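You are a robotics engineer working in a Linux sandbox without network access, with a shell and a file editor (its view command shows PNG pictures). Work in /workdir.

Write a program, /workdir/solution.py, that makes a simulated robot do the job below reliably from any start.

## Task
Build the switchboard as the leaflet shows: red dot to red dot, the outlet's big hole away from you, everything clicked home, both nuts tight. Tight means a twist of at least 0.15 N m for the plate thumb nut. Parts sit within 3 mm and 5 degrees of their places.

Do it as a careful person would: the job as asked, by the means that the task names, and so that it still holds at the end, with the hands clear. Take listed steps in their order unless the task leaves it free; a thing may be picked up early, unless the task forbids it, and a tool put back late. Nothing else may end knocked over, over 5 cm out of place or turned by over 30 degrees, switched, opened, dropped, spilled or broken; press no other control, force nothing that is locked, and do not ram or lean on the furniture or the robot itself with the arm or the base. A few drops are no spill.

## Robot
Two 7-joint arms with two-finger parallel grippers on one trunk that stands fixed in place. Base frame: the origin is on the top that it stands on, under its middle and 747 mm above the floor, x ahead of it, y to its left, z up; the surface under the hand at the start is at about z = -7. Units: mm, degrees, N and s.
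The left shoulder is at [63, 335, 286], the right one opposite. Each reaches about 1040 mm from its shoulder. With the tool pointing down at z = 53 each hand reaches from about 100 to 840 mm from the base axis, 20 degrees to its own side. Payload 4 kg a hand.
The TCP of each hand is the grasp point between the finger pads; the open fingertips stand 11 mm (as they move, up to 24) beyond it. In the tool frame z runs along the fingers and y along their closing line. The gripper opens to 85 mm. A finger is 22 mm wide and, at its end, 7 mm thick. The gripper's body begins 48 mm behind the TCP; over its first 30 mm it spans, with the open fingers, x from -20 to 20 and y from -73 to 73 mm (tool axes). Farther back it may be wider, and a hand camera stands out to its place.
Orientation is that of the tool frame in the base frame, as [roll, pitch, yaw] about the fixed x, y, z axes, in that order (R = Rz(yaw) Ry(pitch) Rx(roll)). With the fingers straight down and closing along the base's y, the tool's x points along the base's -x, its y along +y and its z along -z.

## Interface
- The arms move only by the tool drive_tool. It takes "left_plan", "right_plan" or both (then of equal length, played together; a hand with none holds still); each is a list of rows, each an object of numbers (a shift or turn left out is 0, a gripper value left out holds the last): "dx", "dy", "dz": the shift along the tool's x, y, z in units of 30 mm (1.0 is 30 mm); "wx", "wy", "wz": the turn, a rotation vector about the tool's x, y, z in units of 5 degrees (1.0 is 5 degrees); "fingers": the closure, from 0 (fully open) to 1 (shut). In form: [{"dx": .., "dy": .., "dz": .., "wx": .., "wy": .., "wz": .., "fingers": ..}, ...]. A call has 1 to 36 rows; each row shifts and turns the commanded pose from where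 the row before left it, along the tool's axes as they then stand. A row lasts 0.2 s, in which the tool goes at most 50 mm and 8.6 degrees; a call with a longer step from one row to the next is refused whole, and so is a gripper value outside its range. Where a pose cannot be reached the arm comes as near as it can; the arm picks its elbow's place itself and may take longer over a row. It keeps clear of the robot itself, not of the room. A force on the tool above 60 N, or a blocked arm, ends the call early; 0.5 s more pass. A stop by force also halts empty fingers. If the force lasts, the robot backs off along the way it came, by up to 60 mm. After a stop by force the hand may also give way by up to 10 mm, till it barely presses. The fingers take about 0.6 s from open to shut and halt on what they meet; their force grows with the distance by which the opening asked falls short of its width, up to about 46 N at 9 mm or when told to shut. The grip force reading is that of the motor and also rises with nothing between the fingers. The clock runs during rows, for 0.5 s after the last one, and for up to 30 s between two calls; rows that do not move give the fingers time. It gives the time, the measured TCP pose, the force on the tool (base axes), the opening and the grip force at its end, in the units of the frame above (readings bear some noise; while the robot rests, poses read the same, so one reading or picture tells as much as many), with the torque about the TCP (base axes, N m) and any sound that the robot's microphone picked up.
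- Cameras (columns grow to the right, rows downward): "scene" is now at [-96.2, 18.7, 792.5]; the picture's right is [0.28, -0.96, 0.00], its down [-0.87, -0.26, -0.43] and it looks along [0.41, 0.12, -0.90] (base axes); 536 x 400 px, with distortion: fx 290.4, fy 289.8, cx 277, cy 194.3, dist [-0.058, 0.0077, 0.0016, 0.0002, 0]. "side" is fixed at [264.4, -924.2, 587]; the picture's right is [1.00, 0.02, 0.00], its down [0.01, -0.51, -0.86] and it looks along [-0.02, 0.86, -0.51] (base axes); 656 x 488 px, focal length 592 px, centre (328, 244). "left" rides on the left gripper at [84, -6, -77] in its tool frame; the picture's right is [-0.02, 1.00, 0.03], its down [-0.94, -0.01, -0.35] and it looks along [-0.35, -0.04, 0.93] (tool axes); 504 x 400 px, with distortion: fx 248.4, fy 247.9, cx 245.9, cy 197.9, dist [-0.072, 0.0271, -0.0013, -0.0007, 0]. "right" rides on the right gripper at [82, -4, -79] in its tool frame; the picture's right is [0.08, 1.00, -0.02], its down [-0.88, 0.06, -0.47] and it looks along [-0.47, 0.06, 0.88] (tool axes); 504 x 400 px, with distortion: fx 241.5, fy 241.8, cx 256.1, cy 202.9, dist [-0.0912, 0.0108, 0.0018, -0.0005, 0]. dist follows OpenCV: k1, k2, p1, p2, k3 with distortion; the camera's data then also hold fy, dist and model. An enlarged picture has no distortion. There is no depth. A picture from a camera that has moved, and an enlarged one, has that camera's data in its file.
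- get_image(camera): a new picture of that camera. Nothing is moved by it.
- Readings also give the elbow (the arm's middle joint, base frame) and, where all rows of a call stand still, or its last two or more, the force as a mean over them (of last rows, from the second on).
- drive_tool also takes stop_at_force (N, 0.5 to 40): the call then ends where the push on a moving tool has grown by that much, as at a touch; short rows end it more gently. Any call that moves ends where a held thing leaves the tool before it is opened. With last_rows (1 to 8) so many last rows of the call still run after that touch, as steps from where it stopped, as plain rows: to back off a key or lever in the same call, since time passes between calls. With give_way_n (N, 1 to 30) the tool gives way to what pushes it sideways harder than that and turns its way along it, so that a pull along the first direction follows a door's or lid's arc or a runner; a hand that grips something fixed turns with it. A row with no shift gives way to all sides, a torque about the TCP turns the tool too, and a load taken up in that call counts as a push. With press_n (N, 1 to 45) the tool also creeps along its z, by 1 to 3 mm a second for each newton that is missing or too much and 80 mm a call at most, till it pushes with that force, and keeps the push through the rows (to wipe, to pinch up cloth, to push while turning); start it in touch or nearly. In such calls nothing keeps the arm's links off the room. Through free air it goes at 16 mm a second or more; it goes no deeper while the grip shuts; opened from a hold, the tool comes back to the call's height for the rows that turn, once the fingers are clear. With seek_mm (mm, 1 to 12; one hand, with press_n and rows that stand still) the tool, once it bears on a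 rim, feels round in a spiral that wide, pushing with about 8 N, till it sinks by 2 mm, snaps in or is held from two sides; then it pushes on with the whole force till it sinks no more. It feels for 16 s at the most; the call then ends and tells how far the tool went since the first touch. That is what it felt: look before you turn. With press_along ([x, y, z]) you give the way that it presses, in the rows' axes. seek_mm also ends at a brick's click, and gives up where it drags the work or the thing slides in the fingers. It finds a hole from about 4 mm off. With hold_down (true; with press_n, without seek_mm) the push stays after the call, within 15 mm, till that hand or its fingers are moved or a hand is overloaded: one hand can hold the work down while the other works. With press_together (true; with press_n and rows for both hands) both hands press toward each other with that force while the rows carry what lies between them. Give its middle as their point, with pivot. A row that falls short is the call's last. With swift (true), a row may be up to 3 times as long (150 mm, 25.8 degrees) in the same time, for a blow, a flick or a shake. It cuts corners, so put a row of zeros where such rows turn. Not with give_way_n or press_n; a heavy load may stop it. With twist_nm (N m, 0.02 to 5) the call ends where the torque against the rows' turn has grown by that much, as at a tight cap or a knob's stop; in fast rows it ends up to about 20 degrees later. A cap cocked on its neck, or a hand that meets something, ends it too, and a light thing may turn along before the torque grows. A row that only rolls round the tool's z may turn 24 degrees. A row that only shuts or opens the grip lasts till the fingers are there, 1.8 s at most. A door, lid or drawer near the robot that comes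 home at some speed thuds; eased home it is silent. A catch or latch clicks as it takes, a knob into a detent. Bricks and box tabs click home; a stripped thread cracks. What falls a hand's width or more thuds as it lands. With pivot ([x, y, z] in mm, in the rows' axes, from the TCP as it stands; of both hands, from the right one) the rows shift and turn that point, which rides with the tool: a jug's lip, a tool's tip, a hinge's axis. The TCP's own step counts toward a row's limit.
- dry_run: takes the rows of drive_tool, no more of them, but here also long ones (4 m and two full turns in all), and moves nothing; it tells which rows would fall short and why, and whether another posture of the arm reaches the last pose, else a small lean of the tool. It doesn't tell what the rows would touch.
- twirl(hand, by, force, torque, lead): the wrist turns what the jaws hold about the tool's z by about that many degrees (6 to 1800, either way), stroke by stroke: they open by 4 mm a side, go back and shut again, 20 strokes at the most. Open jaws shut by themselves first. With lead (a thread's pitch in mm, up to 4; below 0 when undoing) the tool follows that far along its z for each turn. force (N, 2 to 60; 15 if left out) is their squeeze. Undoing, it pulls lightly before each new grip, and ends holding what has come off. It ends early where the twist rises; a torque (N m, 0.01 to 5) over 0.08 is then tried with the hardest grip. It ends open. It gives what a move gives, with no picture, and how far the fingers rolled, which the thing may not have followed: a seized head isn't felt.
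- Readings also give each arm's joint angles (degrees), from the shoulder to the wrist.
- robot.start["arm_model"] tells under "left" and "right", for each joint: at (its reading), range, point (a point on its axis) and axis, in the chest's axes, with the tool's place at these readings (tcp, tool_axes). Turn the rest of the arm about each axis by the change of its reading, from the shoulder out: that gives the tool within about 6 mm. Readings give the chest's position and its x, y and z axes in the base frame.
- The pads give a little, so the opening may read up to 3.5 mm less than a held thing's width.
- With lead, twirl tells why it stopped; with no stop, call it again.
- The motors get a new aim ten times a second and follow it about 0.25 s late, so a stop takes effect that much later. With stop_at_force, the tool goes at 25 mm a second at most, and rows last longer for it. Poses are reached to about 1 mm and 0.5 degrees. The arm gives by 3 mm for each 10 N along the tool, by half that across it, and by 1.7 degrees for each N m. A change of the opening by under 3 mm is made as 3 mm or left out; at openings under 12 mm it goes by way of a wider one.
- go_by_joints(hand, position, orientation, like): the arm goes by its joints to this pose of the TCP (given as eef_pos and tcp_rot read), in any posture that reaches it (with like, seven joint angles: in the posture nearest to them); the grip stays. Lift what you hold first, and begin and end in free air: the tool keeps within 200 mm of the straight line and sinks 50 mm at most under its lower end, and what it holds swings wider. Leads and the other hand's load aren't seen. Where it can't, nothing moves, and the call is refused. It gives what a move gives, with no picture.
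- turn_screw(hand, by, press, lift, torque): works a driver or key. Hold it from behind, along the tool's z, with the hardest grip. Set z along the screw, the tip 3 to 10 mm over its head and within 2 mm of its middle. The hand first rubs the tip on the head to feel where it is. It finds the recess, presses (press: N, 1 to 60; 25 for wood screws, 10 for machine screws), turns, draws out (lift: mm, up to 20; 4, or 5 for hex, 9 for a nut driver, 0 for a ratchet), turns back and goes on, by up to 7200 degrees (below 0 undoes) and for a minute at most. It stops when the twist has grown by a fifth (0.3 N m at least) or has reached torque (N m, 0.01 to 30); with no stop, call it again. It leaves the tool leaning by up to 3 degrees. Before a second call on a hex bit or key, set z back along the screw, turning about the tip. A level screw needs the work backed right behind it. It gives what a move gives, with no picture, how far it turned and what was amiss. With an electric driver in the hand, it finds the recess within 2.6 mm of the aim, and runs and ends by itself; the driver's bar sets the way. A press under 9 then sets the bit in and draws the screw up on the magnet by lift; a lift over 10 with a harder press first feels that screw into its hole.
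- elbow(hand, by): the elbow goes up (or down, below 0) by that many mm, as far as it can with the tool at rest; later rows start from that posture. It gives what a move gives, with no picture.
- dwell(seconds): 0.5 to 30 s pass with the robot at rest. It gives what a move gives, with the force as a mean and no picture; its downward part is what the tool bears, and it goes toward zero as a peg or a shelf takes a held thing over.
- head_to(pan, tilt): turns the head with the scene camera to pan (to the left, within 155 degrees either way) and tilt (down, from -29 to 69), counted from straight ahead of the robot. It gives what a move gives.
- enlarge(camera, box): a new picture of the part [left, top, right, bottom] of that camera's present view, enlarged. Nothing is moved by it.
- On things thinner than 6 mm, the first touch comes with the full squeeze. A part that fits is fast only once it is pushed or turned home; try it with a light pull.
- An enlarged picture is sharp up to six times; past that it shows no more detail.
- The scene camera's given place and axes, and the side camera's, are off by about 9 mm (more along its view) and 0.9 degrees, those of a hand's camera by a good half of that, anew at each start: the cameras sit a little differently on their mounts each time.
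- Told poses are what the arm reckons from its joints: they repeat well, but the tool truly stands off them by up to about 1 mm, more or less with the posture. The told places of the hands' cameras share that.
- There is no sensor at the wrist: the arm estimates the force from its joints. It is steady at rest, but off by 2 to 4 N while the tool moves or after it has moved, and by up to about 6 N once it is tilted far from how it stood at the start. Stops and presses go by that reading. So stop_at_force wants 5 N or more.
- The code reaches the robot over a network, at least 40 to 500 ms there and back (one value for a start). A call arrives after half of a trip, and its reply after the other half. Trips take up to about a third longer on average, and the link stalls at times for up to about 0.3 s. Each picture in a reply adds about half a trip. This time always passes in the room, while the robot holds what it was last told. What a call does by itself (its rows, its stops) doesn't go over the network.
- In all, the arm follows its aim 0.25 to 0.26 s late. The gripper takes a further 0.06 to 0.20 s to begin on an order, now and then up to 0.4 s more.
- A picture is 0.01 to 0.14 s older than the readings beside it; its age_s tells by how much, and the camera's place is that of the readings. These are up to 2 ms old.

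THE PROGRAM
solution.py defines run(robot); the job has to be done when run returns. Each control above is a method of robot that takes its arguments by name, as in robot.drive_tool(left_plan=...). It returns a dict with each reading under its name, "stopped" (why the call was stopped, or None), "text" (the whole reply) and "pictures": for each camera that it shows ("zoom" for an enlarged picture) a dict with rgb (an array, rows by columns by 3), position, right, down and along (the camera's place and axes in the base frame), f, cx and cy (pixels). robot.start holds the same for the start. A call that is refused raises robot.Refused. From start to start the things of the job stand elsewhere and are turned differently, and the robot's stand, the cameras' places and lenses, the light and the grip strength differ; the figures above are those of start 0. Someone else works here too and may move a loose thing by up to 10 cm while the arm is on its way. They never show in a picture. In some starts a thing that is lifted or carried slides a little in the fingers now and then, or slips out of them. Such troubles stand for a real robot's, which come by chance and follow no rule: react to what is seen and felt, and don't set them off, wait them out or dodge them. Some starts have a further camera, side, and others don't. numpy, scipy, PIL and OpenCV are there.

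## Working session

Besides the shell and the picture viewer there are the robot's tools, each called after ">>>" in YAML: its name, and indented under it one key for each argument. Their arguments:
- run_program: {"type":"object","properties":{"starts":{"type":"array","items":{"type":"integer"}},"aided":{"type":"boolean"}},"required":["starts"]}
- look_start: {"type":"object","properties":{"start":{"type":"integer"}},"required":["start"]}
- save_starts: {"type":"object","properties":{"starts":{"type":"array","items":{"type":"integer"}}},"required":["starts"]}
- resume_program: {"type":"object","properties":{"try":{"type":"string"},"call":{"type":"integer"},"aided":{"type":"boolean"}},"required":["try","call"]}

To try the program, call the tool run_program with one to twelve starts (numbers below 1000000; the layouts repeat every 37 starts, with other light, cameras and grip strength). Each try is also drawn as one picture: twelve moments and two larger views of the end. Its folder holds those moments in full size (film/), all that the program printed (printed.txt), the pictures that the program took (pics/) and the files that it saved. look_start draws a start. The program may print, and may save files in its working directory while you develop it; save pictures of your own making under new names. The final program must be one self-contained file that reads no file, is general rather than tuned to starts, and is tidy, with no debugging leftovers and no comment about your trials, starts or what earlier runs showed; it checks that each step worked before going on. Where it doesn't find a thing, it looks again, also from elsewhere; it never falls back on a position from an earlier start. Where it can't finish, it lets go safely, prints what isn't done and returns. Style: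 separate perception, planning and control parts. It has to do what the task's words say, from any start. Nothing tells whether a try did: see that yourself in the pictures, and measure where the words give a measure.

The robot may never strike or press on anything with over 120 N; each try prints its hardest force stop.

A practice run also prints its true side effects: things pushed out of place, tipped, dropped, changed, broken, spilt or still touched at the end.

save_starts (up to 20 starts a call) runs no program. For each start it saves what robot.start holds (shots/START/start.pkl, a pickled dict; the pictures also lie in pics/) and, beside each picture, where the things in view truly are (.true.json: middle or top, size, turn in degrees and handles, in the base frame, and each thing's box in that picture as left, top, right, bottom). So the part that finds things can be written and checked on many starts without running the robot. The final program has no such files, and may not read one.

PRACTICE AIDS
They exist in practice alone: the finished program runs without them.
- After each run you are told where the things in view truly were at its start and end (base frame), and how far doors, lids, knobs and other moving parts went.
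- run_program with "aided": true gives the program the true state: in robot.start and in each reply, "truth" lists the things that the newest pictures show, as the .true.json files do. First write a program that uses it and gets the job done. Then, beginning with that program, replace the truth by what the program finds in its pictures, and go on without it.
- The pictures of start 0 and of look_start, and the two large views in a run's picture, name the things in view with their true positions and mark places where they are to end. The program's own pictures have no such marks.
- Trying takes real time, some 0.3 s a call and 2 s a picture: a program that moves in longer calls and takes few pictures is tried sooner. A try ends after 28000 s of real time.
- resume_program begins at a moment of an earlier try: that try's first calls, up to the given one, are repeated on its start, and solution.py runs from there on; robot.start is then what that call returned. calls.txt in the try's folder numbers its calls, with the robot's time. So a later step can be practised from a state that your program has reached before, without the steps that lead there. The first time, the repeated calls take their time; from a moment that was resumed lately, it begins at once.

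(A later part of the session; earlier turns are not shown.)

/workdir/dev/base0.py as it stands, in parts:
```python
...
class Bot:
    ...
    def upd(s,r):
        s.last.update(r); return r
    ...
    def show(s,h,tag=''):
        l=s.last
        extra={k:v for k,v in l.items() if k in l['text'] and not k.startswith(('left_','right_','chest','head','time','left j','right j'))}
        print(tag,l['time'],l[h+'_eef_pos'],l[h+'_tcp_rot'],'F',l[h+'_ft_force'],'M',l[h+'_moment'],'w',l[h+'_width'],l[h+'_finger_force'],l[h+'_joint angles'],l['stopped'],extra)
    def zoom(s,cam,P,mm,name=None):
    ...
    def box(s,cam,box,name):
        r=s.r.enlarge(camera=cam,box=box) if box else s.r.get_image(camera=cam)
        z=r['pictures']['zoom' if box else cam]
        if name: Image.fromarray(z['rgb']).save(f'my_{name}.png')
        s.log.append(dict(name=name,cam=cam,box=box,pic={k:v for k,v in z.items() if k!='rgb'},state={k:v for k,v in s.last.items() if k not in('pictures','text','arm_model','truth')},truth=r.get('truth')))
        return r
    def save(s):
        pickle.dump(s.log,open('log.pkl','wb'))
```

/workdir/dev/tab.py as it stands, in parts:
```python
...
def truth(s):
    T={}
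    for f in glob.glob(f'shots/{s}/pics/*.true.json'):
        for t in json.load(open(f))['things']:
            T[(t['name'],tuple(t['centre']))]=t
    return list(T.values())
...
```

View /workdir/tmp/m.png

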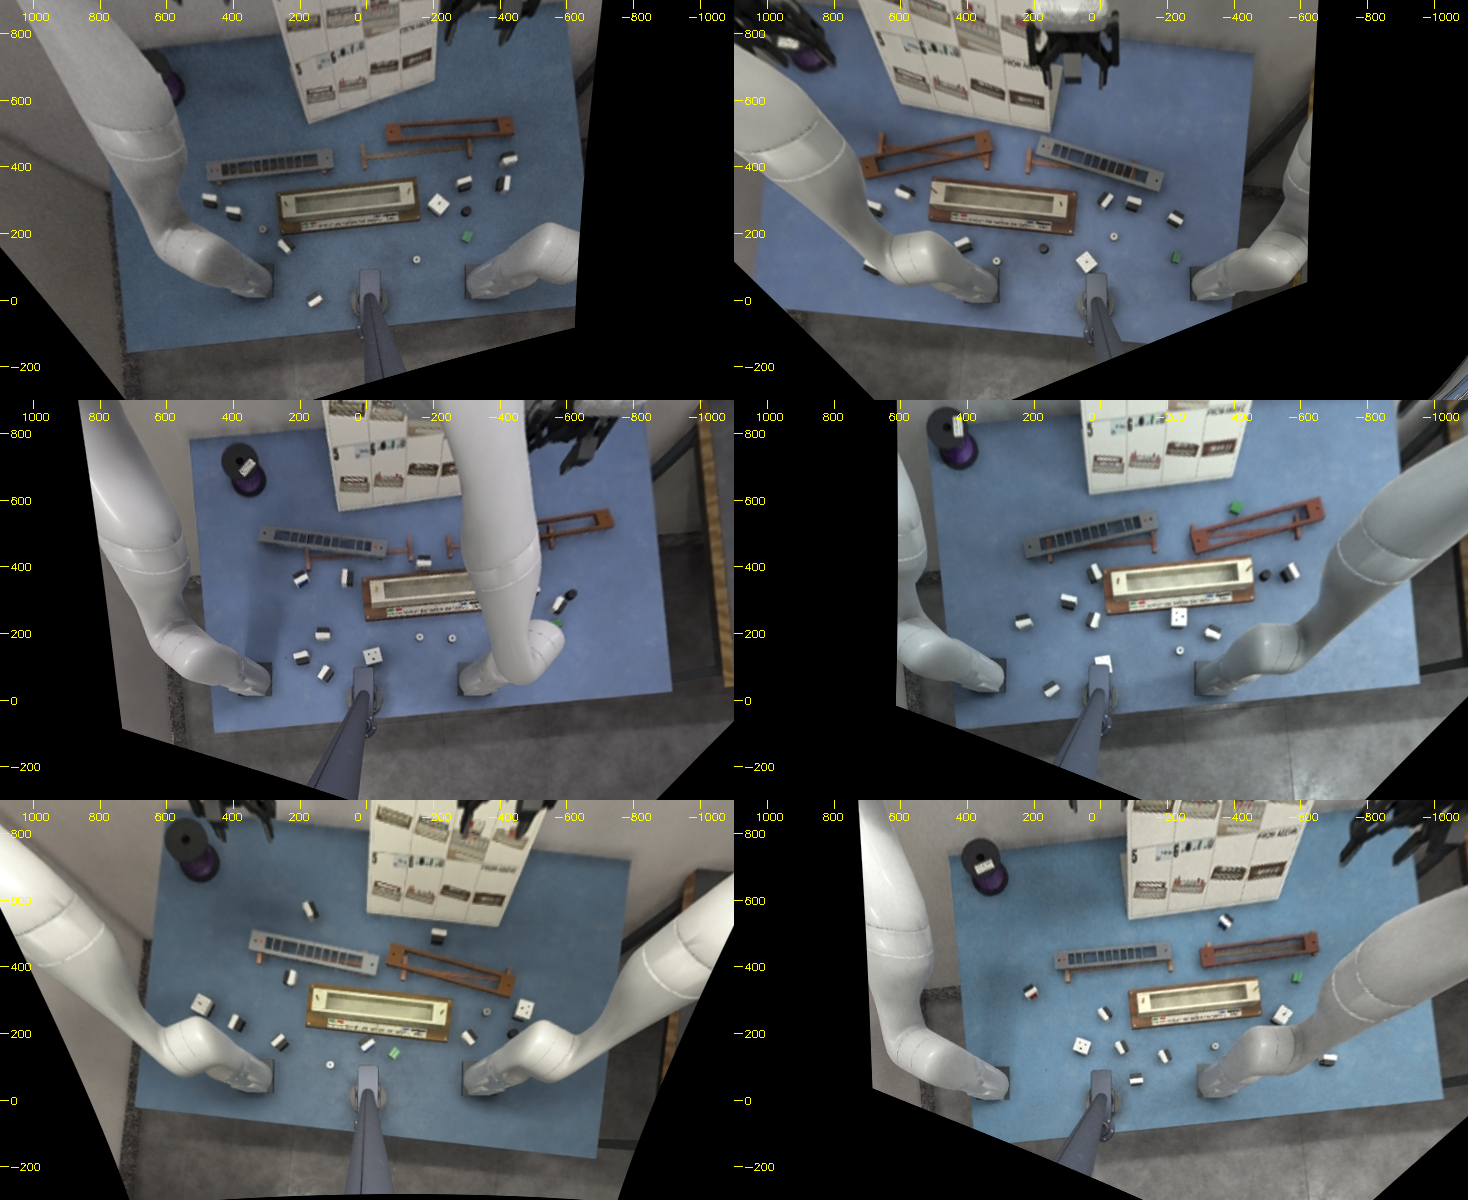

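```bash
cd /workdir
cat > dev/t2.py << 'EOF'
import pickle,numpy as np
from scipy.spatial.transform import Rotation as Rot
np.set_printoptions(precision=2,suppress=True,linewidth=200)
for s in (0,5):
  S=pickle.load(open(f'shots/{s}/start.pkl','rb'))
  for h in ('left','right'):
    m=S['arm_model'][h];P=np.array(m['point']);A=np.array(m['axis']);T=np.eye(4)
    print(h,m['at'])
    for i in range(7):
        print('  ',T[:3,:3]@P[i]+T[:3,3]+S['chest position'],T[:3,:3]@A[i])
        R=Rot.from_rotvec(-A[i]*m['at'][i],degrees=True).as_matrix();J=np.eye(4);J[:3,:3]=R;J[:3,3]=P[i]-R@P[i];T=T@J
    print('  tcp',T[:3,:3]@m['tcp']+T[:3,3]+S['chest position'],(T[:3,:3]@np.array(m['tool_axes']).T).round(3).tolist())
for s in range(20):
  S=pickle.load(open(f'shots/{s}/start.pkl','rb'))
  print(s,S['left_joint angles'],S['right_joint angles'],S['left_eef_pos'],S['right_eef_pos'])
EOF
python3 dev/t2.py
```

```text
left [28.99, 30.25, 48.31, 79.13, -22.45, 80.46, -160.93]
   [ 60.  330.1 157.6] [ 0.  0. -1.]
   [ 60.   335.47 285.9 ] [-0.  1.  0.]
   [ 59.98 341.83 496.34] [0. 0. 1.]
   [ 60.02 335.41 706.72] [-0.  1. -0.]
   [ 60.01 329.12 915.17] [-0.  0.  1.]
   [  60.01  328.9  1021.09] [-0.  1. -0.]
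   [  60.01  328.8  1188.59] [0. 0. 1.]
  tcp [  59.97  328.85 1330.59] [[-1.0, 0.0, 0.0], [-0.0, -1.0, 0.0], [0.0, 0.0, 1.0]]
right [-20.5, 22.26, -62.02, 88.52, 19.67, 81.13, 137.08]
   [  60.  -329.9  157.6] [0. 0. 1.]
   [  59.97 -335.25  285.9 ] [0. 1. 0.]
   [  59.96 -341.64  496.28] [ 0.  0. -1.]
   [  59.93 -335.25  706.71] [ 0.  1. -0.]
   [  59.91 -328.87  915.18] [-0. -0. -1.]
   [  59.93 -328.75 1021.1 ] [ 0.  1. -0.]
   [  59.96 -328.58 1188.6 ] [-0. -0. -1.]
  tcp [  59.95 -328.63 1330.6 ] [[-1.0, -0.0, 0.0], [0.0, -1.0, 0.0], [0.0, 0.0, 1.0]]
left [30.38, 26.13, -10.85, 60.86, 4.75, 93.38, 140.16]
   [ 59.8 330.1 157.5] [ 0.  0. -1.]
   [ 59.8  335.43 285.8 ] [-0.  1.  0.]
   [ 59.8  341.88 496.2 ] [-0. -0.  1.]
   [ 59.77 335.49 706.56] [0. 1. 0.]
   [ 59.78 329.11 914.97] [-0.  0.  1.]
   [  59.77  328.97 1020.93] [ 0.  1. -0.]
   [  59.8   328.8  1188.33] [ 0. -0.  1.]
  tcp [  59.79  328.83 1330.43] [[-1.0, -0.0, 0.0], [0.0, -1.0, -0.0], [0.0, -0.0, 1.0]]
right [125.88, -29.97, 77.28, 95.44, 29.23, 91.58, 130.42]
   [  59.8 -329.9  157.5] [0. 0. 1.]
   [  59.81 -335.34  285.8 ] [-0.  1.  0.]
   [  59.81 -341.61  496.24] [-0.  0. -1.]
   [  59.8  -335.27  706.57] [-0.  1.  0.]
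   [  59.74 -328.83  915.04] [ 0.  0. -1.]
   [  59.74 -328.65 1021.01] [0. 1. 0.]
   [  59.76 -328.54 1188.51] [ 0. -0. -1.]
  tcp [  59.75 -328.55 1330.51] [[-1.0, -0.0, -0.0], [0.0, -1.0, 0.0], [-0.0, 0.0, 1.0]]
0 [29.0, 30.3, 48.3, 79.1, -22.5, 80.5, -160.9] [-20.5, 22.3, -62.0, 88.5, 19.7, 81.1, 137.1] [547.2, 327.1, 283.0] [424.8, -175.8, 321.5]
1 [51.1, 27.5, 0.2, 78.3, -0.1, 74.2, 129.1] [-7.2, 32.2, 35.1, 76.0, -18.2, 77.3, -137.9] [372.2, -56.6, 263.5] [516.4, -566.4, 259.8]
2 [-8.5, 23.2, 31.9, 87.9, -12.6, 72.6, -137.8] [49.8, 24.6, 0.5, 75.0, -0.2, 80.4, 130.6] [452.6, 556.9, 266.3] [374.4, 39.7, 306.4]
3 [-6.4, 13.4, 27.2, 89.7, -6.2, 78.4, -145.7] [48.9, 24.2, 0.2, 78.9, -0.3, 76.8, 131.3] [417.4, 514.6, 321.0] [374.1, 31.6, 288.3]
4 [40.7, 31.0, -0.3, 52.7, 0.2, 96.3, 139.1] [-129.5, -46.1, -71.7, 99.0, -43.6, 96.7, -121.3] [459.6, -17.2, 371.0] [414.8, -350.7, 295.7]
5 [30.4, 26.1, -10.9, 60.9, 4.7, 93.4, 140.2] [125.9, -30.0, 77.3, 95.4, 29.2, 91.6, 130.4] [458.2, 35.2, 373.8] [387.5, -247.0, 355.5]
6 [-38.8, 23.4, -63.7, 89.0, 21.2, 80.7, 153.5] [0.4, 21.1, -38.8, 84.8, 13.3, 78.7, 140.1] [457.0, 294.2, 316.9] [440.4, -132.4, 310.7]
7 [-10.9, 11.5, -38.3, 84.8, 7.1, 86.2, 152.7] [-4.4, 20.5, -40.2, 93.3, 13.9, 71.3, 141.5] [412.8, 201.8, 369.3] [432.0, -157.1, 272.0]
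8 [42.3, 33.8, -1.8, 48.4, 1.1, 97.7, 136.3] [-0.3, 17.2, 41.8, 79.4, -11.3, 87.6, -138.8] [457.4, -43.7, 368.1] [429.3, -540.2, 363.2]
9 [15.1, 13.0, 40.5, 89.8, -8.6, 80.3, -153.8] [36.7, 16.5, -7.8, 84.1, 2.2, 79.6, 135.4] [438.6, 441.4, 331.5] [373.8, -41.9, 323.2]
10 [9.0, 23.1, -31.1, 83.9, 12.0, 76.5, 139.1] [121.1, -30.9, 75.6, 101.8, 29.9, 87.0, 130.5] [447.4, 105.3, 292.2] [377.5, -262.6, 327.5]
11 [-22.9, 27.1, -51.3, 89.7, 21.7, 73.7, 148.6] [-27.8, 18.0, -64.1, 88.3, 16.3, 83.7, 143.1] [484.2, 246.6, 267.7] [412.6, -202.4, 346.0]
12 [40.0, 29.9, -0.2, 54.5, 0.1, 95.5, 140.0] [12.3, 21.8, 50.5, 82.1, -16.7, 83.8, -142.1] [459.7, -7.4, 371.2] [469.4, -490.2, 330.1]
13 [-35.1, 28.1, -67.7, 86.2, 26.1, 83.1, 146.6] [-13.1, 17.5, -50.2, 81.8, 13.4, 86.8, 143.5] [470.3, 272.1, 315.2] [426.1, -173.0, 363.0]
14 [41.0, 32.9, -3.1, 49.5, 1.7, 97.5, 136.8] [-15.1, 26.8, 26.8, 81.1, -12.1, 75.1, -137.5] [458.3, -34.4, 371.4] [471.9, -585.8, 268.4]
15 [33.4, 24.9, -4.0, 63.9, 1.7, 91.3, 143.1] [113.0, -32.9, 80.9, 95.9, 32.4, 89.9, 146.1] [457.8, 42.7, 365.2] [415.2, -351.3, 336.6]
16 [30.3, 28.7, -15.3, 58.9, 7.3, 93.2, 136.6] [15.7, 20.0, 51.6, 86.2, -15.8, 81.3, -143.5] [459.5, 13.1, 364.6] [458.9, -476.9, 320.9]
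17 [-12.3, 24.8, 27.1, 85.6, -11.6, 72.4, -139.2] [47.9, 23.5, -0.1, 80.8, 0.0, 75.7, 132.0] [464.0, 564.9, 260.8] [375.4, 22.0, 284.5]
18 [29.7, 41.7, -13.2, 47.9, 8.7, 91.2, 140.5] [-0.9, 5.2, 27.7, 94.4, -2.4, 81.0, -151.2] [542.7, -8.3, 298.9] [375.9, -480.8, 345.2]
19 [-0.1, 21.7, -38.0, 90.2, 13.7, 72.8, 140.1] [-10.2, 14.5, -41.2, 87.0, 9.4, 82.1, 148.6] [438.0, 138.1, 277.4] [420.2, -185.8, 342.5]
```

```bash
cd /workdir && mkdir -p src && cat > src/a_head.py << 'EOF'
"""Builds the modular switchboard with two arms.

Layout of this file: geometry helpers, the shapes of the parts, perception,
planning, control, and last the job itself. Units are mm, degrees and N.
"""
import itertools

import cv2
import numpy as np
from scipy import ndimage
from scipy.optimize import least_squares
from scipy.spatial.transform import Rotation

HANDS = ("left", "right")


# =============================================================================
# Geometry helpers. A pose is a 4 x 4 matrix.
# =============================================================================

def shift(x=0.0, y=0.0, z=0.0):
    pose = np.eye(4)
    pose[:3, 3] = x, y, z
    return pose


def turn(x=0.0, y=0.0, z=0.0):
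    """Pose of a rotation vector."""
    pose = np.eye(4)
    pose[:3, :3] = cv2.Rodrigues(np.radians([x, y, z], dtype=float))[0]
    return pose


def turn_of(pose):
    """Rotation vector of a pose."""
    return Rotation.from_matrix(pose[..., :3, :3]).as_rotvec(degrees=True)


def inverse(pose):
    return np.linalg.inv(pose)


def apply(pose, points):
    return np.asarray(points, float) @ pose[:3, :3].T + pose[:3, 3]


def norm(vectors):
    return np.linalg.norm(vectors, axis=-1)


def unit(vectors):
    return vectors / np.maximum(norm(vectors), 1e-9)[..., None]


def wrap(angle, period=360.0):
    return (angle + period / 2) % period - period / 2


def heading(vector):
    return np.degrees(np.arctan2(vector[1], vector[0]))


def angle_between(a, b):
    return np.degrees(np.arccos(np.clip(np.sum(unit(a) * unit(b), axis=-1), -1, 1)))


def gap(a, b):
    """Distance and angle between two poses."""
    return norm(a[:3, 3] - b[:3, 3]), norm(turn_of(inverse(a) @ b))


def blend(a, b, share):
    """The pose that share of the way from a to b."""
    pose = a @ turn(*(turn_of(inverse(a) @ b) * share))
    pose[:3, 3] = a[:3, 3] + (b[:3, 3] - a[:3, 3]) * share
    return pose


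def pointing_down(point, azimuth, lean=0.0):
    """Tool pose with the camera's side toward azimuth; a lean above 0 raises that side."""
    return shift(*point) @ turn(z=azimuth) @ turn(x=180) @ turn(y=lean)


UP = np.array([0.0, 0.0, 1.0])
EOF
cat > src/k_kin.py << 'EOF'


class ArmModel:
    """Kinematics of one arm, from the model that the robot tells."""

    SWIVELS = np.array([0.0, 15, -15, 30, -30, 45, -45])

    def __init__(self, model, chest):
        self.low, self.high = np.array(model["range"], float).T
        self.points, self.axes = np.zeros((7, 3)), np.zeros((7, 3))
        frame = chest.copy()
        for i, (point, axis) in enumerate(zip(np.array(model["point"]), np.array(model["axis"]))):
            self.points[i], self.axes[i] = apply(frame, point), unit(frame[:3, :3] @ axis)
            frame = frame @ shift(*point) @ turn(*(-axis * model["at"][i])) @ shift(*-point)
        tool = shift(*model["tcp"])
        tool[:3, :3] = Rotation.from_matrix(np.array(model["tool_axes"]).T).as_matrix()
        self.tool = frame @ tool
        self.shoulder = np.array([*self.points[0, :2], self.points[1, 2]])
        self.upper, self.fore = np.diff(self.points[[1, 3, 5], 2])
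        self.hand = self.tool[2, 3] - self.points[5, 2]
        self.signs = np.sign(self.axes.sum(axis=1))

    def forward(self, joints):
        """Tool poses, joint points and joint axes for rows of joint angles."""
        joints = np.atleast_2d(joints)
        frame = np.tile(np.eye(4), (len(joints), 1, 1))
        step = frame.copy()
        points, axes = [], []
        for point, axis, angle in zip(self.points, self.axes, joints.T):
            points.append(frame[:, :3, :3] @ point + frame[:, :3, 3])
            axes.append(frame[:, :3, :3] @ axis)
            step[:, :3, :3] = Rotation.from_rotvec(np.outer(angle, axis), degrees=True).as_matrix()
            step[:, :3, 3] = point - step[:, :3, :3] @ point
            frame = frame @ step
        return frame @ self.tool, np.stack(points, 1), np.stack(axes, 1)

    def refine(self, joints, poses, rounds=4):
        """Joint angles near the given ones that reach the poses, and whether they do."""
        joints = np.array(np.atleast_2d(joints), float)
        lever = 300.0
        for k in range(rounds + 1):
            tool, points, axes = self.forward(joints)
            error = np.hstack([poses[..., :3, 3] - tool[:, :3, 3],
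                               lever * np.radians(turn_of(poses @ inverse(tool)))])
            if k == rounds:
                return joints, norm(error) < 1.0
            jacobian = np.concatenate([np.cross(axes, tool[:, None, :3, 3] - points), lever * axes], 2)
            normal = jacobian.transpose(0, 2, 1) @ jacobian + 50.0 * np.eye(6)
            joints += np.degrees(jacobian @ np.linalg.solve(normal, error[..., None]))[..., 0]

    def margin(self, joints):
        """Degrees left to the nearest joint stop or to the stretched arm."""
        room = np.minimum(joints - self.low, self.high - joints)
        room[..., 3] = np.minimum(room[..., 3] * 2, (joints[..., 3] - 12) / 2)
        return room.min(axis=-1)

    def in_reach(self, pose):
        """Quick test of the wrist's distance from the shoulder."""
        span = norm(pose[:3, 3] - self.hand * pose[:3, 2] - self.shoulder)
        return 230 < span < self.upper + self.fore - 6

    def postures(self, pose, least_margin=2.0):
        """Elbow-up postures that reach a tool pose, the roomiest first."""
        if not self.in_reach(pose):
            return np.zeros((0, 7))
        reach = pose[:3, 3] - self.hand * pose[:3, 2] - self.shoulder
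        span, along = norm(reach), unit(reach)
        foot = (self.upper ** 2 - self.fore ** 2 + span ** 2) / (2 * span)
        above = unit(UP - along * along[2])
        swivel = np.radians(self.SWIVELS)[:, None]
        out = above * np.cos(swivel) + np.cross(along, above) * np.sin(swivel)
        elbow = foot * along + np.sqrt(max(self.upper ** 2 - foot ** 2, 1.0)) * out
        upper, fore = unit(elbow), unit(reach - elbow)
        hinge = unit(np.cross(upper, fore))
        upper_frame = np.stack([np.cross(hinge, upper), hinge, upper], 2)
        fore_frame = np.stack([np.cross(hinge, fore), hinge, fore], 2)
        wrist = fore_frame.transpose(0, 2, 1) @ pose[:3, :3] @ self.tool[:3, :3].T
        joints = np.column_stack([self._zyz(upper_frame), angle_between(upper, fore), self._zyz(wrist)])
        flipped = joints * [1, 1, 1, 1, 1, -1, 1] + [0, 0, 0, 0, 180, 0, 180]
        joints, reached = self.refine(np.vstack([joints, flipped]) * self.signs, pose)
        joints = wrap(joints)
        joints = joints[reached & (self.margin(joints) >= least_margin)]
        return joints[np.argsort(self.strain(joints))]

    def strain(self, joints):
        """How awkward postures are: near a stop, or with twisted links."""
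        return (3 * np.maximum(0, 20 - self.margin(joints))
                + 0.15 * np.abs(joints[..., 2]) + 0.1 * np.abs(joints[..., 4]))

    def follow(self, joints, poses, least_margin=1.0):
        """The postures along a path of tool poses, or None where it can't be followed."""
        path = []
        for pose in poses:
            (joints,), (reached,) = self.refine(joints, pose, 3)
            if not reached or self.margin(joints) < least_margin:
                return None
            path.append(joints)
        return np.array(path)

    @staticmethod
    def _zyz(frames):
        return np.degrees(np.column_stack([np.arctan2(frames[:, 1, 2], frames[:, 0, 2]),
                                           np.arccos(np.clip(frames[:, 2, 2], -1, 1)),
                                           np.arctan2(frames[:, 2, 1], -frames[:, 2, 0])]))
EOF
cat src/a_head.py src/k_kin.py > tmp/lib.py; cat > dev/t3.py << 'EOF'
import sys,pickle,time; sys.path.insert(0,'tmp')
from lib import *
np.set_printoptions(precision=1,suppress=True,linewidth=200)
S=pickle.load(open(f'shots/0/start.pkl','rb'))
for h in HANDS:
    A=ArmModel(S['arm_model'][h],shift(*S['chest position']))
    print(A.forward(S[h+'_joint angles'])[0][0], A.signs)
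    t=time.time();q=A.postures(pointing_down([300,0,70],-90,0));print(time.time()-t);print(q)
A=ArmModel(S['arm_model']['right'],shift(*S['chest position']))
print(A.forward([5.8, 9.8, -2.7, 130.3, 0.9, 39.8, 80.6])[0][0],[330.1, -290.3, 150.0])
print(A.forward([21.0, 34.4, -54.8, 117.0, 92.1, 69.8, 51.8])[0][0],[479.7, -20.5, 231.1])
for x in range(270,310,5): print(x,A.postures(pointing_down([x,-330,70],-90,0),0)[:1])
EOF
python3 dev/t3.py
```

```text
[[ -1.    0.   -0.  547.3]
 [  0.    1.   -0.  326.5]
 [  0.   -0.   -1.  282.7]
 [  0.    0.    0.    1. ]] [-1.  1.  1.  1.  1.  1.  1.]
0.003135204315185547
[[  53.8   33.1   -0.   112.4    0.    34.5   36.2]
 [  36.    36.2  -25.5  111.7   24.7   37.5   12.9]
 [  72.1   34.7   26.   113.1  -24.2   37.5   59.4]
 [  23.1   42.9  -46.4  111.2   43.9   45.4   -4.7]
 [  86.1   40.3   47.9  113.6  -42.5   45.3   76.8]
 [  15.4   51.7  -62.5  110.9   57.2   55.9  -16.3]
 [  94.8   48.7   64.9  113.9  -55.1   56.    88.5]
 [  86.1   40.4   47.9  113.5  137.5  -45.4 -103.3]
 [  72.2   34.7   26.   113.   155.8  -37.6 -120.7]
 [  94.8   48.7   64.9  113.8  124.9  -56.1  -91.6]
 [  15.4   51.7  -62.5  111.  -122.8  -55.9  163.6]
 [  36.1   36.2  -25.5  111.7 -155.3  -37.5 -167.2]]
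[[  -1.     0.    -0.   425.2]
 [   0.     1.     0.  -175.7]
 [   0.     0.    -1.   321.7]
 [   0.     0.     0.     1. ]] [ 1.  1. -1.  1. -1.  1. -1.]
0.002252340316772461
[[  53.8   33.1   -0.   112.4    0.    34.5 -143.8]
 [  72.1   34.7   26.   113.1  -24.2   37.5 -120.6]
 [  86.1   40.3   47.9  113.6  -42.5   45.3 -103.2]
 [  94.8   48.7   64.9  113.9  -55.1   56.   -91.5]
 [  36.1   36.2  -25.5  111.7 -155.3  -37.5   12.8]
 [  23.1   42.9  -46.4  111.3 -136.1  -45.3   -4.8]
 [  86.1   40.4   47.9  113.5  137.5  -45.4   76.7]
 [  15.4   51.7  -62.5  111.  -122.8  -55.9  -16.4]
 [  72.2   34.7   26.   113.   155.8  -37.6   59.3]
 [  94.8   48.7   64.9  113.8  124.9  -56.1   88.4]
 [  15.4   51.7  -62.5  110.9   57.2   56.   163.7]
 [  36.    36.2  -25.5  111.6   24.7   37.5 -167.1]]
[[   0.     1.     0.   330.4]
 [   1.    -0.    -0.  -290.4]
 [  -0.     0.    -1.   150. ]
 [   0.     0.     0.     1. ]] [330.1, -290.3, 150.0]
[[ -0.6   0.    0.8 479.6]
 [  0.    1.   -0.  -20.1]
 [ -0.8   0.   -0.6 231.1]
 [  0.    0.    0.    1. ]] [479.7, -20.5, 231.1]
270 []
275 []
280 [[ -29.    24.   -36.6  144.8   43.1   20.8 -136.3]]
285 [[ -0.4  19.6  -0.1 144.9   0.1  15.5 -89.7]]
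290 [[ -0.4  19.9  -0.1 144.1   0.1  16.  -89.7]]
295 [[ -0.4  20.2  -0.1 143.2   0.1  16.6 -89.7]]
300 [[ -0.4  20.5  -0.  142.4   0.1  17.1 -89.7]]
305 [[ -0.4  20.9  -0.  141.5   0.1  17.6 -89.7]]
```

```bash
cd /workdir && cat > src/c_view.py << 'EOF'


# =============================================================================
# Perception
# =============================================================================

class View:
    """One picture with its camera."""

    def __init__(self, picture, correction=None):
        self.rgb = picture["rgb"]
        self.told = shift(*picture["position"])
        axes = np.array([picture["right"], picture["down"], picture["along"]]).T
        self.told[:3, :3] = Rotation.from_matrix(axes).as_matrix()
        self.pose = self.told if correction is None else self.told @ correction
        self.focal = np.array([picture["f"], picture.get("fy", picture["f"])], float)
        self.centre = np.array([picture["cx"], picture["cy"]], float) - 0.5
        self.dist = picture.get("dist")
        self.size = np.array(self.rgb.shape[1::-1])
        self.clear = np.ones(self.rgb.shape[:2], bool)
        self._colours = None

    @property
    def eye(self):
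        return self.pose[:3, 3]

    @property
    def colours(self):
        if self._colours is None:
            self._colours = Colours(self.rgb)
        return self._colours

    def depth(self, points):
        return (np.asarray(points, float) - self.eye) @ self.pose[:3, 2]

    def project(self, points):
        local = (np.asarray(points, float) - self.eye) @ self.pose[:3, :3]
        flat = local[..., :2] / np.maximum(local[..., 2:], 1.0)
        if self.dist is not None:
            r2 = np.minimum(np.sum(flat ** 2, axis=-1, keepdims=True), 2.5)
            flat = flat * (1 + self.dist[0] * r2 + self.dist[1] * r2 ** 2)
        return flat * self.focal + self.centre

    def rays(self, pixels):
        flat = (np.asarray(pixels, float) - self.centre) / self.focal
        return unit(np.concatenate([flat, np.ones_like(flat[..., :1])], -1) @ self.pose[:3, :3].T)

    def on_level(self, pixels, z):
        """The points at height z that these pixels show."""
        rays = self.rays(pixels)
        return self.eye + rays * ((z - self.eye[2]) / np.minimum(rays[..., 2:], -1e-3))

    def shows(self, pixels, border=0.0):
        """Which pixels lie in the picture and aren't covered by the robot."""
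        inside = np.all((pixels >= border) & (pixels <= self.size - 1 - border), axis=-1)
        return inside & self.pick(self.clear, pixels)

    def pick(self, image, pixels):
        index = np.clip(np.rint(pixels), 0, self.size - 1).astype(int)
        return image[index[..., 1], index[..., 0]]

    @staticmethod
    def sample(image, pixels):
        """Interpolates an image at a 2-D array of pixels."""
        pixels = np.clip(pixels, -9999, 9999).astype(np.float32)
        return cv2.remap(image, pixels[..., 0], pixels[..., 1], cv2.INTER_LINEAR,
                         borderMode=cv2.BORDER_REPLICATE)


class Colours:
    """Colour measures of a picture, relative to the blue table top."""

    def __init__(self, rgb):
        self.smooth = cv2.GaussianBlur(rgb.astype(np.float32), (0, 0), 1.0)
        logs = np.log(self.smooth + 12.0)
        self.level = logs.mean(axis=2)
        self.blue = logs[..., 2] - logs[..., 0]
        self.green = logs[..., 1] - (logs[..., 0] + logs[..., 2]) / 2
        bluish = (self.blue > 0.17) & (np.abs(self.green) < 0.25) & (self.level > 3.7)
        if bluish.sum() < 200:
            bluish = self.blue >= np.percentile(self.blue, 99)
        self.table_blue, self.table_green, self.table_level = (
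            float(np.median(channel[bluish])) for channel in (self.blue, self.green, self.level))
        self.table = ((self.blue > max(0.62 * self.table_blue, 0.12))
                      & (np.abs(self.green - self.table_green) < 0.09)
                      & (self.level > self.table_level - 0.75))


def level_grid(pose, x_range, y_range, step):
    """Points of a pose's x-y plane, as an array of rows along x by columns along y."""
    x, y = np.meshgrid(np.arange(*x_range, step), np.arange(*y_range, step), indexing="ij")
    return apply(pose, np.stack([x, y, np.zeros_like(x)], -1))


def find_board(view):
    """Rough pose and scale of the mounting board: a rectangle with table all round it."""
    step, best = 4.0, (0.0, None, None)
    solid = (~view.colours.table).astype(np.float32)
    for yaw in range(-24, 25, 2):
        points = level_grid(turn(z=yaw), (-100, 800), (-800, 800), step)
        plan = view.sample(solid, view.project(points))
        for scale in (0.91, 0.95, 1.0, 1.05, 1.09):
            inner = (np.array([425, 135]) * scale / step).astype(int) | 1
            outer = inner + 8
            within = cv2.boxFilter(plan, -1, tuple(inner), normalize=False)
            ring = cv2.boxFilter(plan, -1, tuple(outer), normalize=False) - within
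            score = 2 * within / inner.prod() - ring / (outer.prod() - inner.prod()) - 1
            at = np.unravel_index(score.argmax(), score.shape)
            if score[at] > best[0]:
                best = (score[at], shift(*points[at]) @ turn(z=yaw - 90), scale)
    return best
EOF
cat src/a_head.py src/c_view.py src/k_kin.py > tmp/lib.py; cat > dev/t4.py << 'EOF'
import sys,pickle,time; sys.path.insert(0,'tmp'); sys.path.insert(0,'dev')
from lib import *
from tab import truth
np.set_printoptions(precision=1,suppress=True,linewidth=200)
out=[]
for s in range(20):
    S=pickle.load(open(f'shots/{s}/start.pkl','rb'))
    v=View(S['pictures']['scene']);t=time.time();sc,P,k=find_board(v)
    g=[t for t in truth(s) if t['name']=='module grid'][0]
    print(s,round(sc,2),P[:3,3],heading(P[:3,0]).round(),k,round(g['size'][0]/369,3),round(time.time()-t,2),[(round(c.table_blue,2),round(c.table_green,2),round(c.table_level,2)) for c in [View(S['pictures'][n]).colours for n in ('scene','left','right')]])
    out.append(cv2.resize(v.colours.table.astype(np.uint8)*255,None,fx=0.6,fy=0.6,interpolation=cv2.INTER_AREA))
cv2.imwrite('tmp/m.png',np.vstack([np.hstack(out[i:i+5]) for i in range(0,20,5)]))
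EOF
python3 dev/t4.py
```

```text
0 0.87 [279.5  57.5   0. ] -84.0 1.05 1.0 0.24 [(0.31, 0.0, 4.57), (0.24, 0.05, 4.59), (0.28, 0.07, 4.72)]
1 0.86 [ 327.9 -134.5    0. ] -84.0 0.95 0.94 0.24 [(0.29, -0.03, 4.88), (0.24, 0.05, 4.77), (0.22, -0.07, 5.15)]
2 0.93 [280.1 292.3   0. ] -96.0 1.05 1.022 0.2 [(0.31, -0.03, 4.77), (0.34, -0.07, 4.83), (0.37, -0.02, 4.73)]
3 0.89 [287.  173.8   0. ] -98.0 1.05 1.051 0.21 [(0.34, -0.01, 4.91), (0.33, 0.0, 4.94), (0.28, 0.01, 4.95)]
4 0.7 [ -44. -805.    0.] -86.0 0.91 1.038 0.27 [(0.34, -0.04, 4.79), (0.47, -0.04, 4.72), (0.37, -0.08, 4.72)]
5 0.86 [318.7 -72.9   0. ] -88.0 1.05 1.0 0.24 [(0.23, -0.05, 4.77), (0.33, 0.03, 4.81), (0.15, 0.07, 4.91)]
6 0.88 [289.8  45.9   0. ] -92.0 1.05 1.073 0.22 [(0.29, -0.05, 5.01), (0.28, -0.07, 4.83), (0.32, -0.08, 4.93)]
7 0.75 [272.6 -57.1   0. ] -86.0 1.05 1.046 0.22 [(0.38, -0.09, 4.93), (0.4, -0.15, 4.81), (0.39, -0.05, 4.93)]
8 0.8 [ 342.3 -233.5    0. ] -84.0 1.09 1.07 0.23 [(0.34, 0.01, 4.83), (0.35, -0.06, 4.77), (0.34, 0.02, 5.02)]
9 0.82 [292.2  96.3   0. ] -98.0 0.95 0.94 0.25 [(0.34, -0.06, 4.65), (0.37, -0.02, 4.6), (0.23, -0.11, 4.68)]
10 0.83 [287.5  58.4   0. ] -84.0 0.91 0.916 0.21 [(0.37, -0.04, 4.59), (0.36, 0.06, 4.49), (0.26, -0.0, 4.5)]
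11 0.83 [261.7 -35.6   0. ] -96.0 1.09 1.033 0.23 [(0.26, 0.03, 4.7), (0.2, 0.04, 4.61), (0.23, 0.07, 4.62)]
12 0.81 [ 276. -244.    0.] -90.0 0.95 0.962 0.23 [(0.22, 0.07, 5.01), (0.24, 0.07, 4.86), (0.24, 0.02, 5.02)]
13 0.8 [316. -52.   0.] -90.0 1.05 0.992 0.25 [(0.24, -0.03, 4.77), (0.26, 0.0, 4.65), (0.25, 0.04, 4.81)]
14 0.64 [-210.4 -778.3    0. ] -98.0 1.09 1.003 0.23 [(0.18, 0.09, 4.62), (0.29, -0.01, 4.63), (0.23, 0.06, 4.84)]
15 0.8 [293.9  49.8   0. ] -92.0 1.05 0.962 0.23 [(0.22, -0.07, 4.57), (0.22, 0.02, 4.58), (0.27, -0.07, 4.55)]
16 0.7 [ 312. -168.    0.] -90.0 1.05 0.94 0.23 [(0.18, -0.11, 4.74), (0.23, -0.12, 4.91), (0.2, -0.06, 4.86)]
17 0.86 [329.8 129.3   0. ] -94.0 0.91 0.921 0.24 [(0.42, -0.01, 4.99), (0.42, 0.09, 5.0), (0.29, -0.02, 4.96)]
18 0.91 [ 287.2 -283.5    0. ] -84.0 0.95 0.935 0.24 [(0.36, 0.05, 4.96), (0.33, -0.02, 4.72), (0.41, 0.07, 4.86)]
19 0.81 [261.3 182.2   0. ] -94.0 1.05 1.041 0.22 [(0.23, 0.05, 4.9), (0.28, 0.08, 4.92), (0.32, 0.03, 5.02)]
```

View /workdir/tmp/m.png

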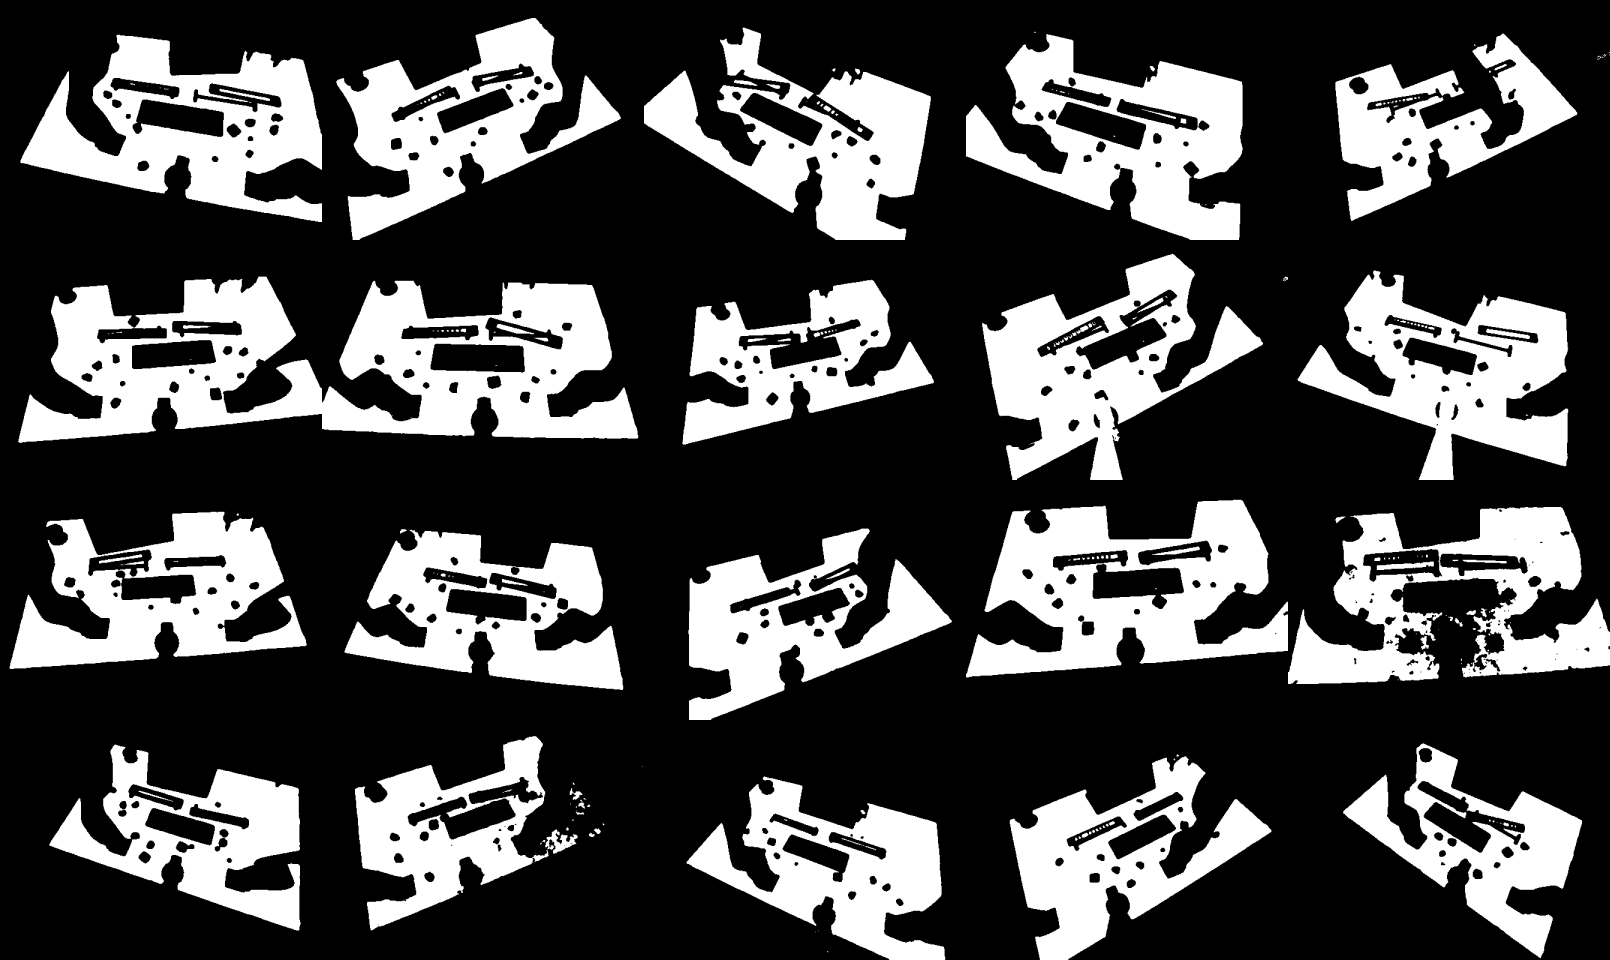

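```bash
cd /workdir && cat > dev/t5.py << 'EOF'
import sys,pickle,time; sys.path.insert(0,'tmp'); sys.path.insert(0,'dev')
from lib import *
np.set_printoptions(precision=2,suppress=True,linewidth=200)
for s in range(20):
    S=pickle.load(open(f'shots/{s}/start.pkl','rb'));t=f'{s:2d} '
    for n in ('scene','left','right'):
        c=View(S['pictures'][n]).colours
        ok=c.level>4.0
        b=c.blue[ok];g=c.green[ok]
        th=(np.percentile(b,15)+np.percentile(b,90))/2
        for _ in range(5): th=(np.median(b[b>th])+np.median(b[b<=th]))/2
        N=np.array([np.median(b[b<=th]),np.median(g[b<=th])]);T=np.array([np.median(b[b>th]),np.median(g[b>th])])
        t+=f' | {N} {T-N} {np.mean(b>th):.2f} {np.percentile(b[b>th],3)-N[0]:.2f}'
    print(t)
EOF
python3 dev/t5.py
cat src/a_head.py src/c_view.py src/k_kin.py dev/base0.py - > solution.py << 'EOF'
def run(robot):
    b=Bot(robot); S=robot.start
    A={h:ArmModel(S['arm_model'][h],shift(*S['chest position'])) for h in HANDS}
    def go(h,T):
        q=A[h].postures(T)
        if not len(q): print('no posture'); return False
        q0=np.array(b.last[h+'_joint angles'])
        q=q[np.argmin(A[h].strain(q)+0.05*np.abs(q-q0).sum(1))]
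        t=time.time();t0=b.last['time']
        try: b.upd(robot.go_by_joints(hand=h,position=T[:3,3].tolist(),orientation=Rot.from_matrix(T[:3,:3]).as_euler('xyz',degrees=True).tolist(),like=q.tolist()))
        except robot.Refused as e: print('REFUSED',e,q0,q.round(1)); return False
        p,R=b.pose(h)
        print(h,'dt %.1f real %.1f'%(b.last['time']-t0,time.time()-t),'dq',np.abs(q-q0).max().round(),'err',(p-T[:3,3]).round(1),'qerr',np.abs(q-b.last[h+'_joint angles']).max().round(1),b.last['stopped'])
        return True
    for h,sg in (('left',1),('right',-1)): go(h,pointing_down([350,sg*560,300],-90*sg))
    b.upd(robot.head_to(pan=0,tilt=69))
    v=View(b.box('scene',None,'scene')['pictures']['scene'])
    sc,B,k=find_board(v); print(sc,B,k)
    lab=apply(B,[0,-45,5])
    rng=np.random.default_rng(0)
    for h,sg in (('left',1),('right',-1)):
        Rc,pc=b.cam[h]['Rc'],b.cam[h]['pc']
        def look(P,az,lean,side,d,off,mm,name):
            T=pointing_down([0,0,0],az,lean)@turn(x=side)
            ray=unit(Rc@[off[0],off[1],1.])
            T[:3,3]=P-T[:3,:3]@(pc+d*ray)
            print(name,T[:3,3].round(),end=' ')
            if T[2,3]<110 or T[0,3]<170 or T[0,3]>470: print('skip');return
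            if go(h,T):
                b.zoom(h,P,mm,name); return True
        i=0
        for az,lean,side,off,d in [(0,0,0,(0,-.3),240),(0,0,0,(.5,-.3),260),(0,0,0,(-.5,-.3),260),(0,0,0,(0,.1),300),(0,25,0,(0,-.3),280),(0,-25,0,(0,-.3),240),(0,0,25,(0,-.3),260),(0,0,-25,(0,-.3),260),(90,0,0,(0,-.3),240),(90,25,0,(0,-.3),280),(135*sg,0,0,(0,-.3),240),(-90,0,0,(0,-.3),240),(-90,-20,0,(0,-.3),240),(180,0,0,(0,-.3),240),(180,0,0,(0,-.3),350)]:
            look(lab,az,lean,side,d,off,150,f'cal_{h}_{i:02d}');i+=1
        for e in (-1,1):
            P=apply(B,[e*170*k,0,30])
            for j,(az,lean) in enumerate([(0,0),(90,-15),(-90,-15),(180,-15)]):
                look(P,az,lean,0,230,(0,-.2),170,f'end_{h}_{e}_{j}')
        go(h,pointing_down([350,sg*560,300],-90*sg))
    b.save()
EOF
```

```text
 0  | [-0.06 -0.  ] [0.36 0.  ] 0.38 0.19 | [-0.1   0.04] [0.34 0.01] 0.56 0.23 | [-0.11  0.05] [0.39 0.02] 0.54 0.28
 1  | [-0.08  0.03] [ 0.36 -0.06] 0.33 0.19 | [-0.21  0.12] [ 0.45 -0.06] 0.60 0.32 | [-0.16 -0.02] [ 0.38 -0.05] 0.68 0.29
 2  | [-0.06  0.02] [ 0.37 -0.05] 0.35 0.24 | [-0.11 -0.02] [ 0.45 -0.05] 0.53 0.33 | [-0.03  0.03] [ 0.4  -0.05] 0.60 0.28
 3  | [-0.02  0.04] [ 0.36 -0.04] 0.36 0.24 | [-0.11  0.04] [ 0.44 -0.04] 0.49 0.30 | [-0.15  0.06] [ 0.43 -0.05] 0.53 0.30
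 4  | [-0.03 -0.01] [ 0.37 -0.03] 0.25 0.20 | [0.02 0.  ] [ 0.46 -0.05] 0.50 0.31 | [-0.07 -0.01] [ 0.44 -0.08] 0.61 0.32
 5  | [-0.04 -0.07] [0.27 0.02] 0.37 0.15 | [-0.02  0.01] [0.34 0.02] 0.48 0.23 | [-0.21  0.07] [ 0.33 -0.  ] 0.61 0.25
 6  | [-0.05 -0.03] [ 0.34 -0.03] 0.40 0.19 | [-0.14 -0.02] [ 0.42 -0.05] 0.50 0.29 | [-0.05 -0.03] [ 0.37 -0.05] 0.46 0.25
 7  | [-0.01 -0.03] [ 0.39 -0.07] 0.25 0.20 | [-0.08 -0.04] [ 0.48 -0.11] 0.46 0.32 | [-0.05  0.03] [ 0.44 -0.08] 0.47 0.29
 8  | [0.03 0.02] [ 0.31 -0.01] 0.34 0.19 | [ 0.05 -0.03] [ 0.3  -0.03] 0.55 0.20 | [0.04 0.04] [ 0.3  -0.03] 0.61 0.23
 9  | [ 0.08 -0.02] [ 0.27 -0.04] 0.34 0.16 | [0.04 0.04] [ 0.32 -0.06] 0.54 0.24 | [-0.1  -0.04] [ 0.33 -0.06] 0.60 0.24
10  | [-0.05 -0.05] [0.42 0.02] 0.33 0.26 | [-0.03  0.07] [ 0.39 -0.01] 0.45 0.26 | [-0.18 -0.  ] [0.43 0.  ] 0.62 0.33
11  | [-0.09  0.01] [0.35 0.01] 0.33 0.19 | [-0.12  0.02] [0.32 0.02] 0.60 0.22 | [-0.15  0.08] [ 0.37 -0.01] 0.49 0.26
12  | [-0.14  0.05] [0.36 0.03] 0.30 0.19 | [-0.16  0.04] [0.4  0.03] 0.47 0.27 | [-0.17 -0.  ] [0.42 0.02] 0.52 0.31
13  | [-0.1  -0.02] [ 0.33 -0.  ] 0.45 0.19 | [-0.09  0.01] [ 0.35 -0.  ] 0.56 0.25 | [-0.1   0.04] [0.36 0.  ] 0.56 0.26
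14  | [-0.16  0.05] [0.31 0.03] 0.45 0.17 | [-0.1  -0.03] [0.39 0.02] 0.48 0.26 | [-0.09  0.02] [0.33 0.04] 0.53 0.27
15  | [-0.12 -0.04] [ 0.34 -0.04] 0.30 0.20 | [-0.12  0.06] [ 0.33 -0.04] 0.45 0.22 | [-0.06 -0.06] [ 0.33 -0.01] 0.58 0.24
16  | [-0.15 -0.06] [ 0.3  -0.04] 0.30 0.18 | [-0.09 -0.06] [ 0.31 -0.06] 0.49 0.21 | [-0.12 -0.  ] [ 0.31 -0.05] 0.56 0.25
17  | [ 0.02 -0.04] [0.4  0.03] 0.28 0.22 | [0.03 0.06] [0.39 0.03] 0.55 0.29 | [-0.11 -0.02] [ 0.4  -0.01] 0.59 0.29
18  | [-0.04  0.01] [0.39 0.04] 0.29 0.22 | [-0.09 -0.05] [0.42 0.03] 0.51 0.28 | [-0.05  0.05] [0.46 0.02] 0.56 0.34
19  | [-0.13 -0.  ] [0.35 0.05] 0.26 0.18 | [-0.14  0.05] [0.42 0.04] 0.45 0.27 | [-0.05  0.01] [0.37 0.03] 0.44 0.26
```

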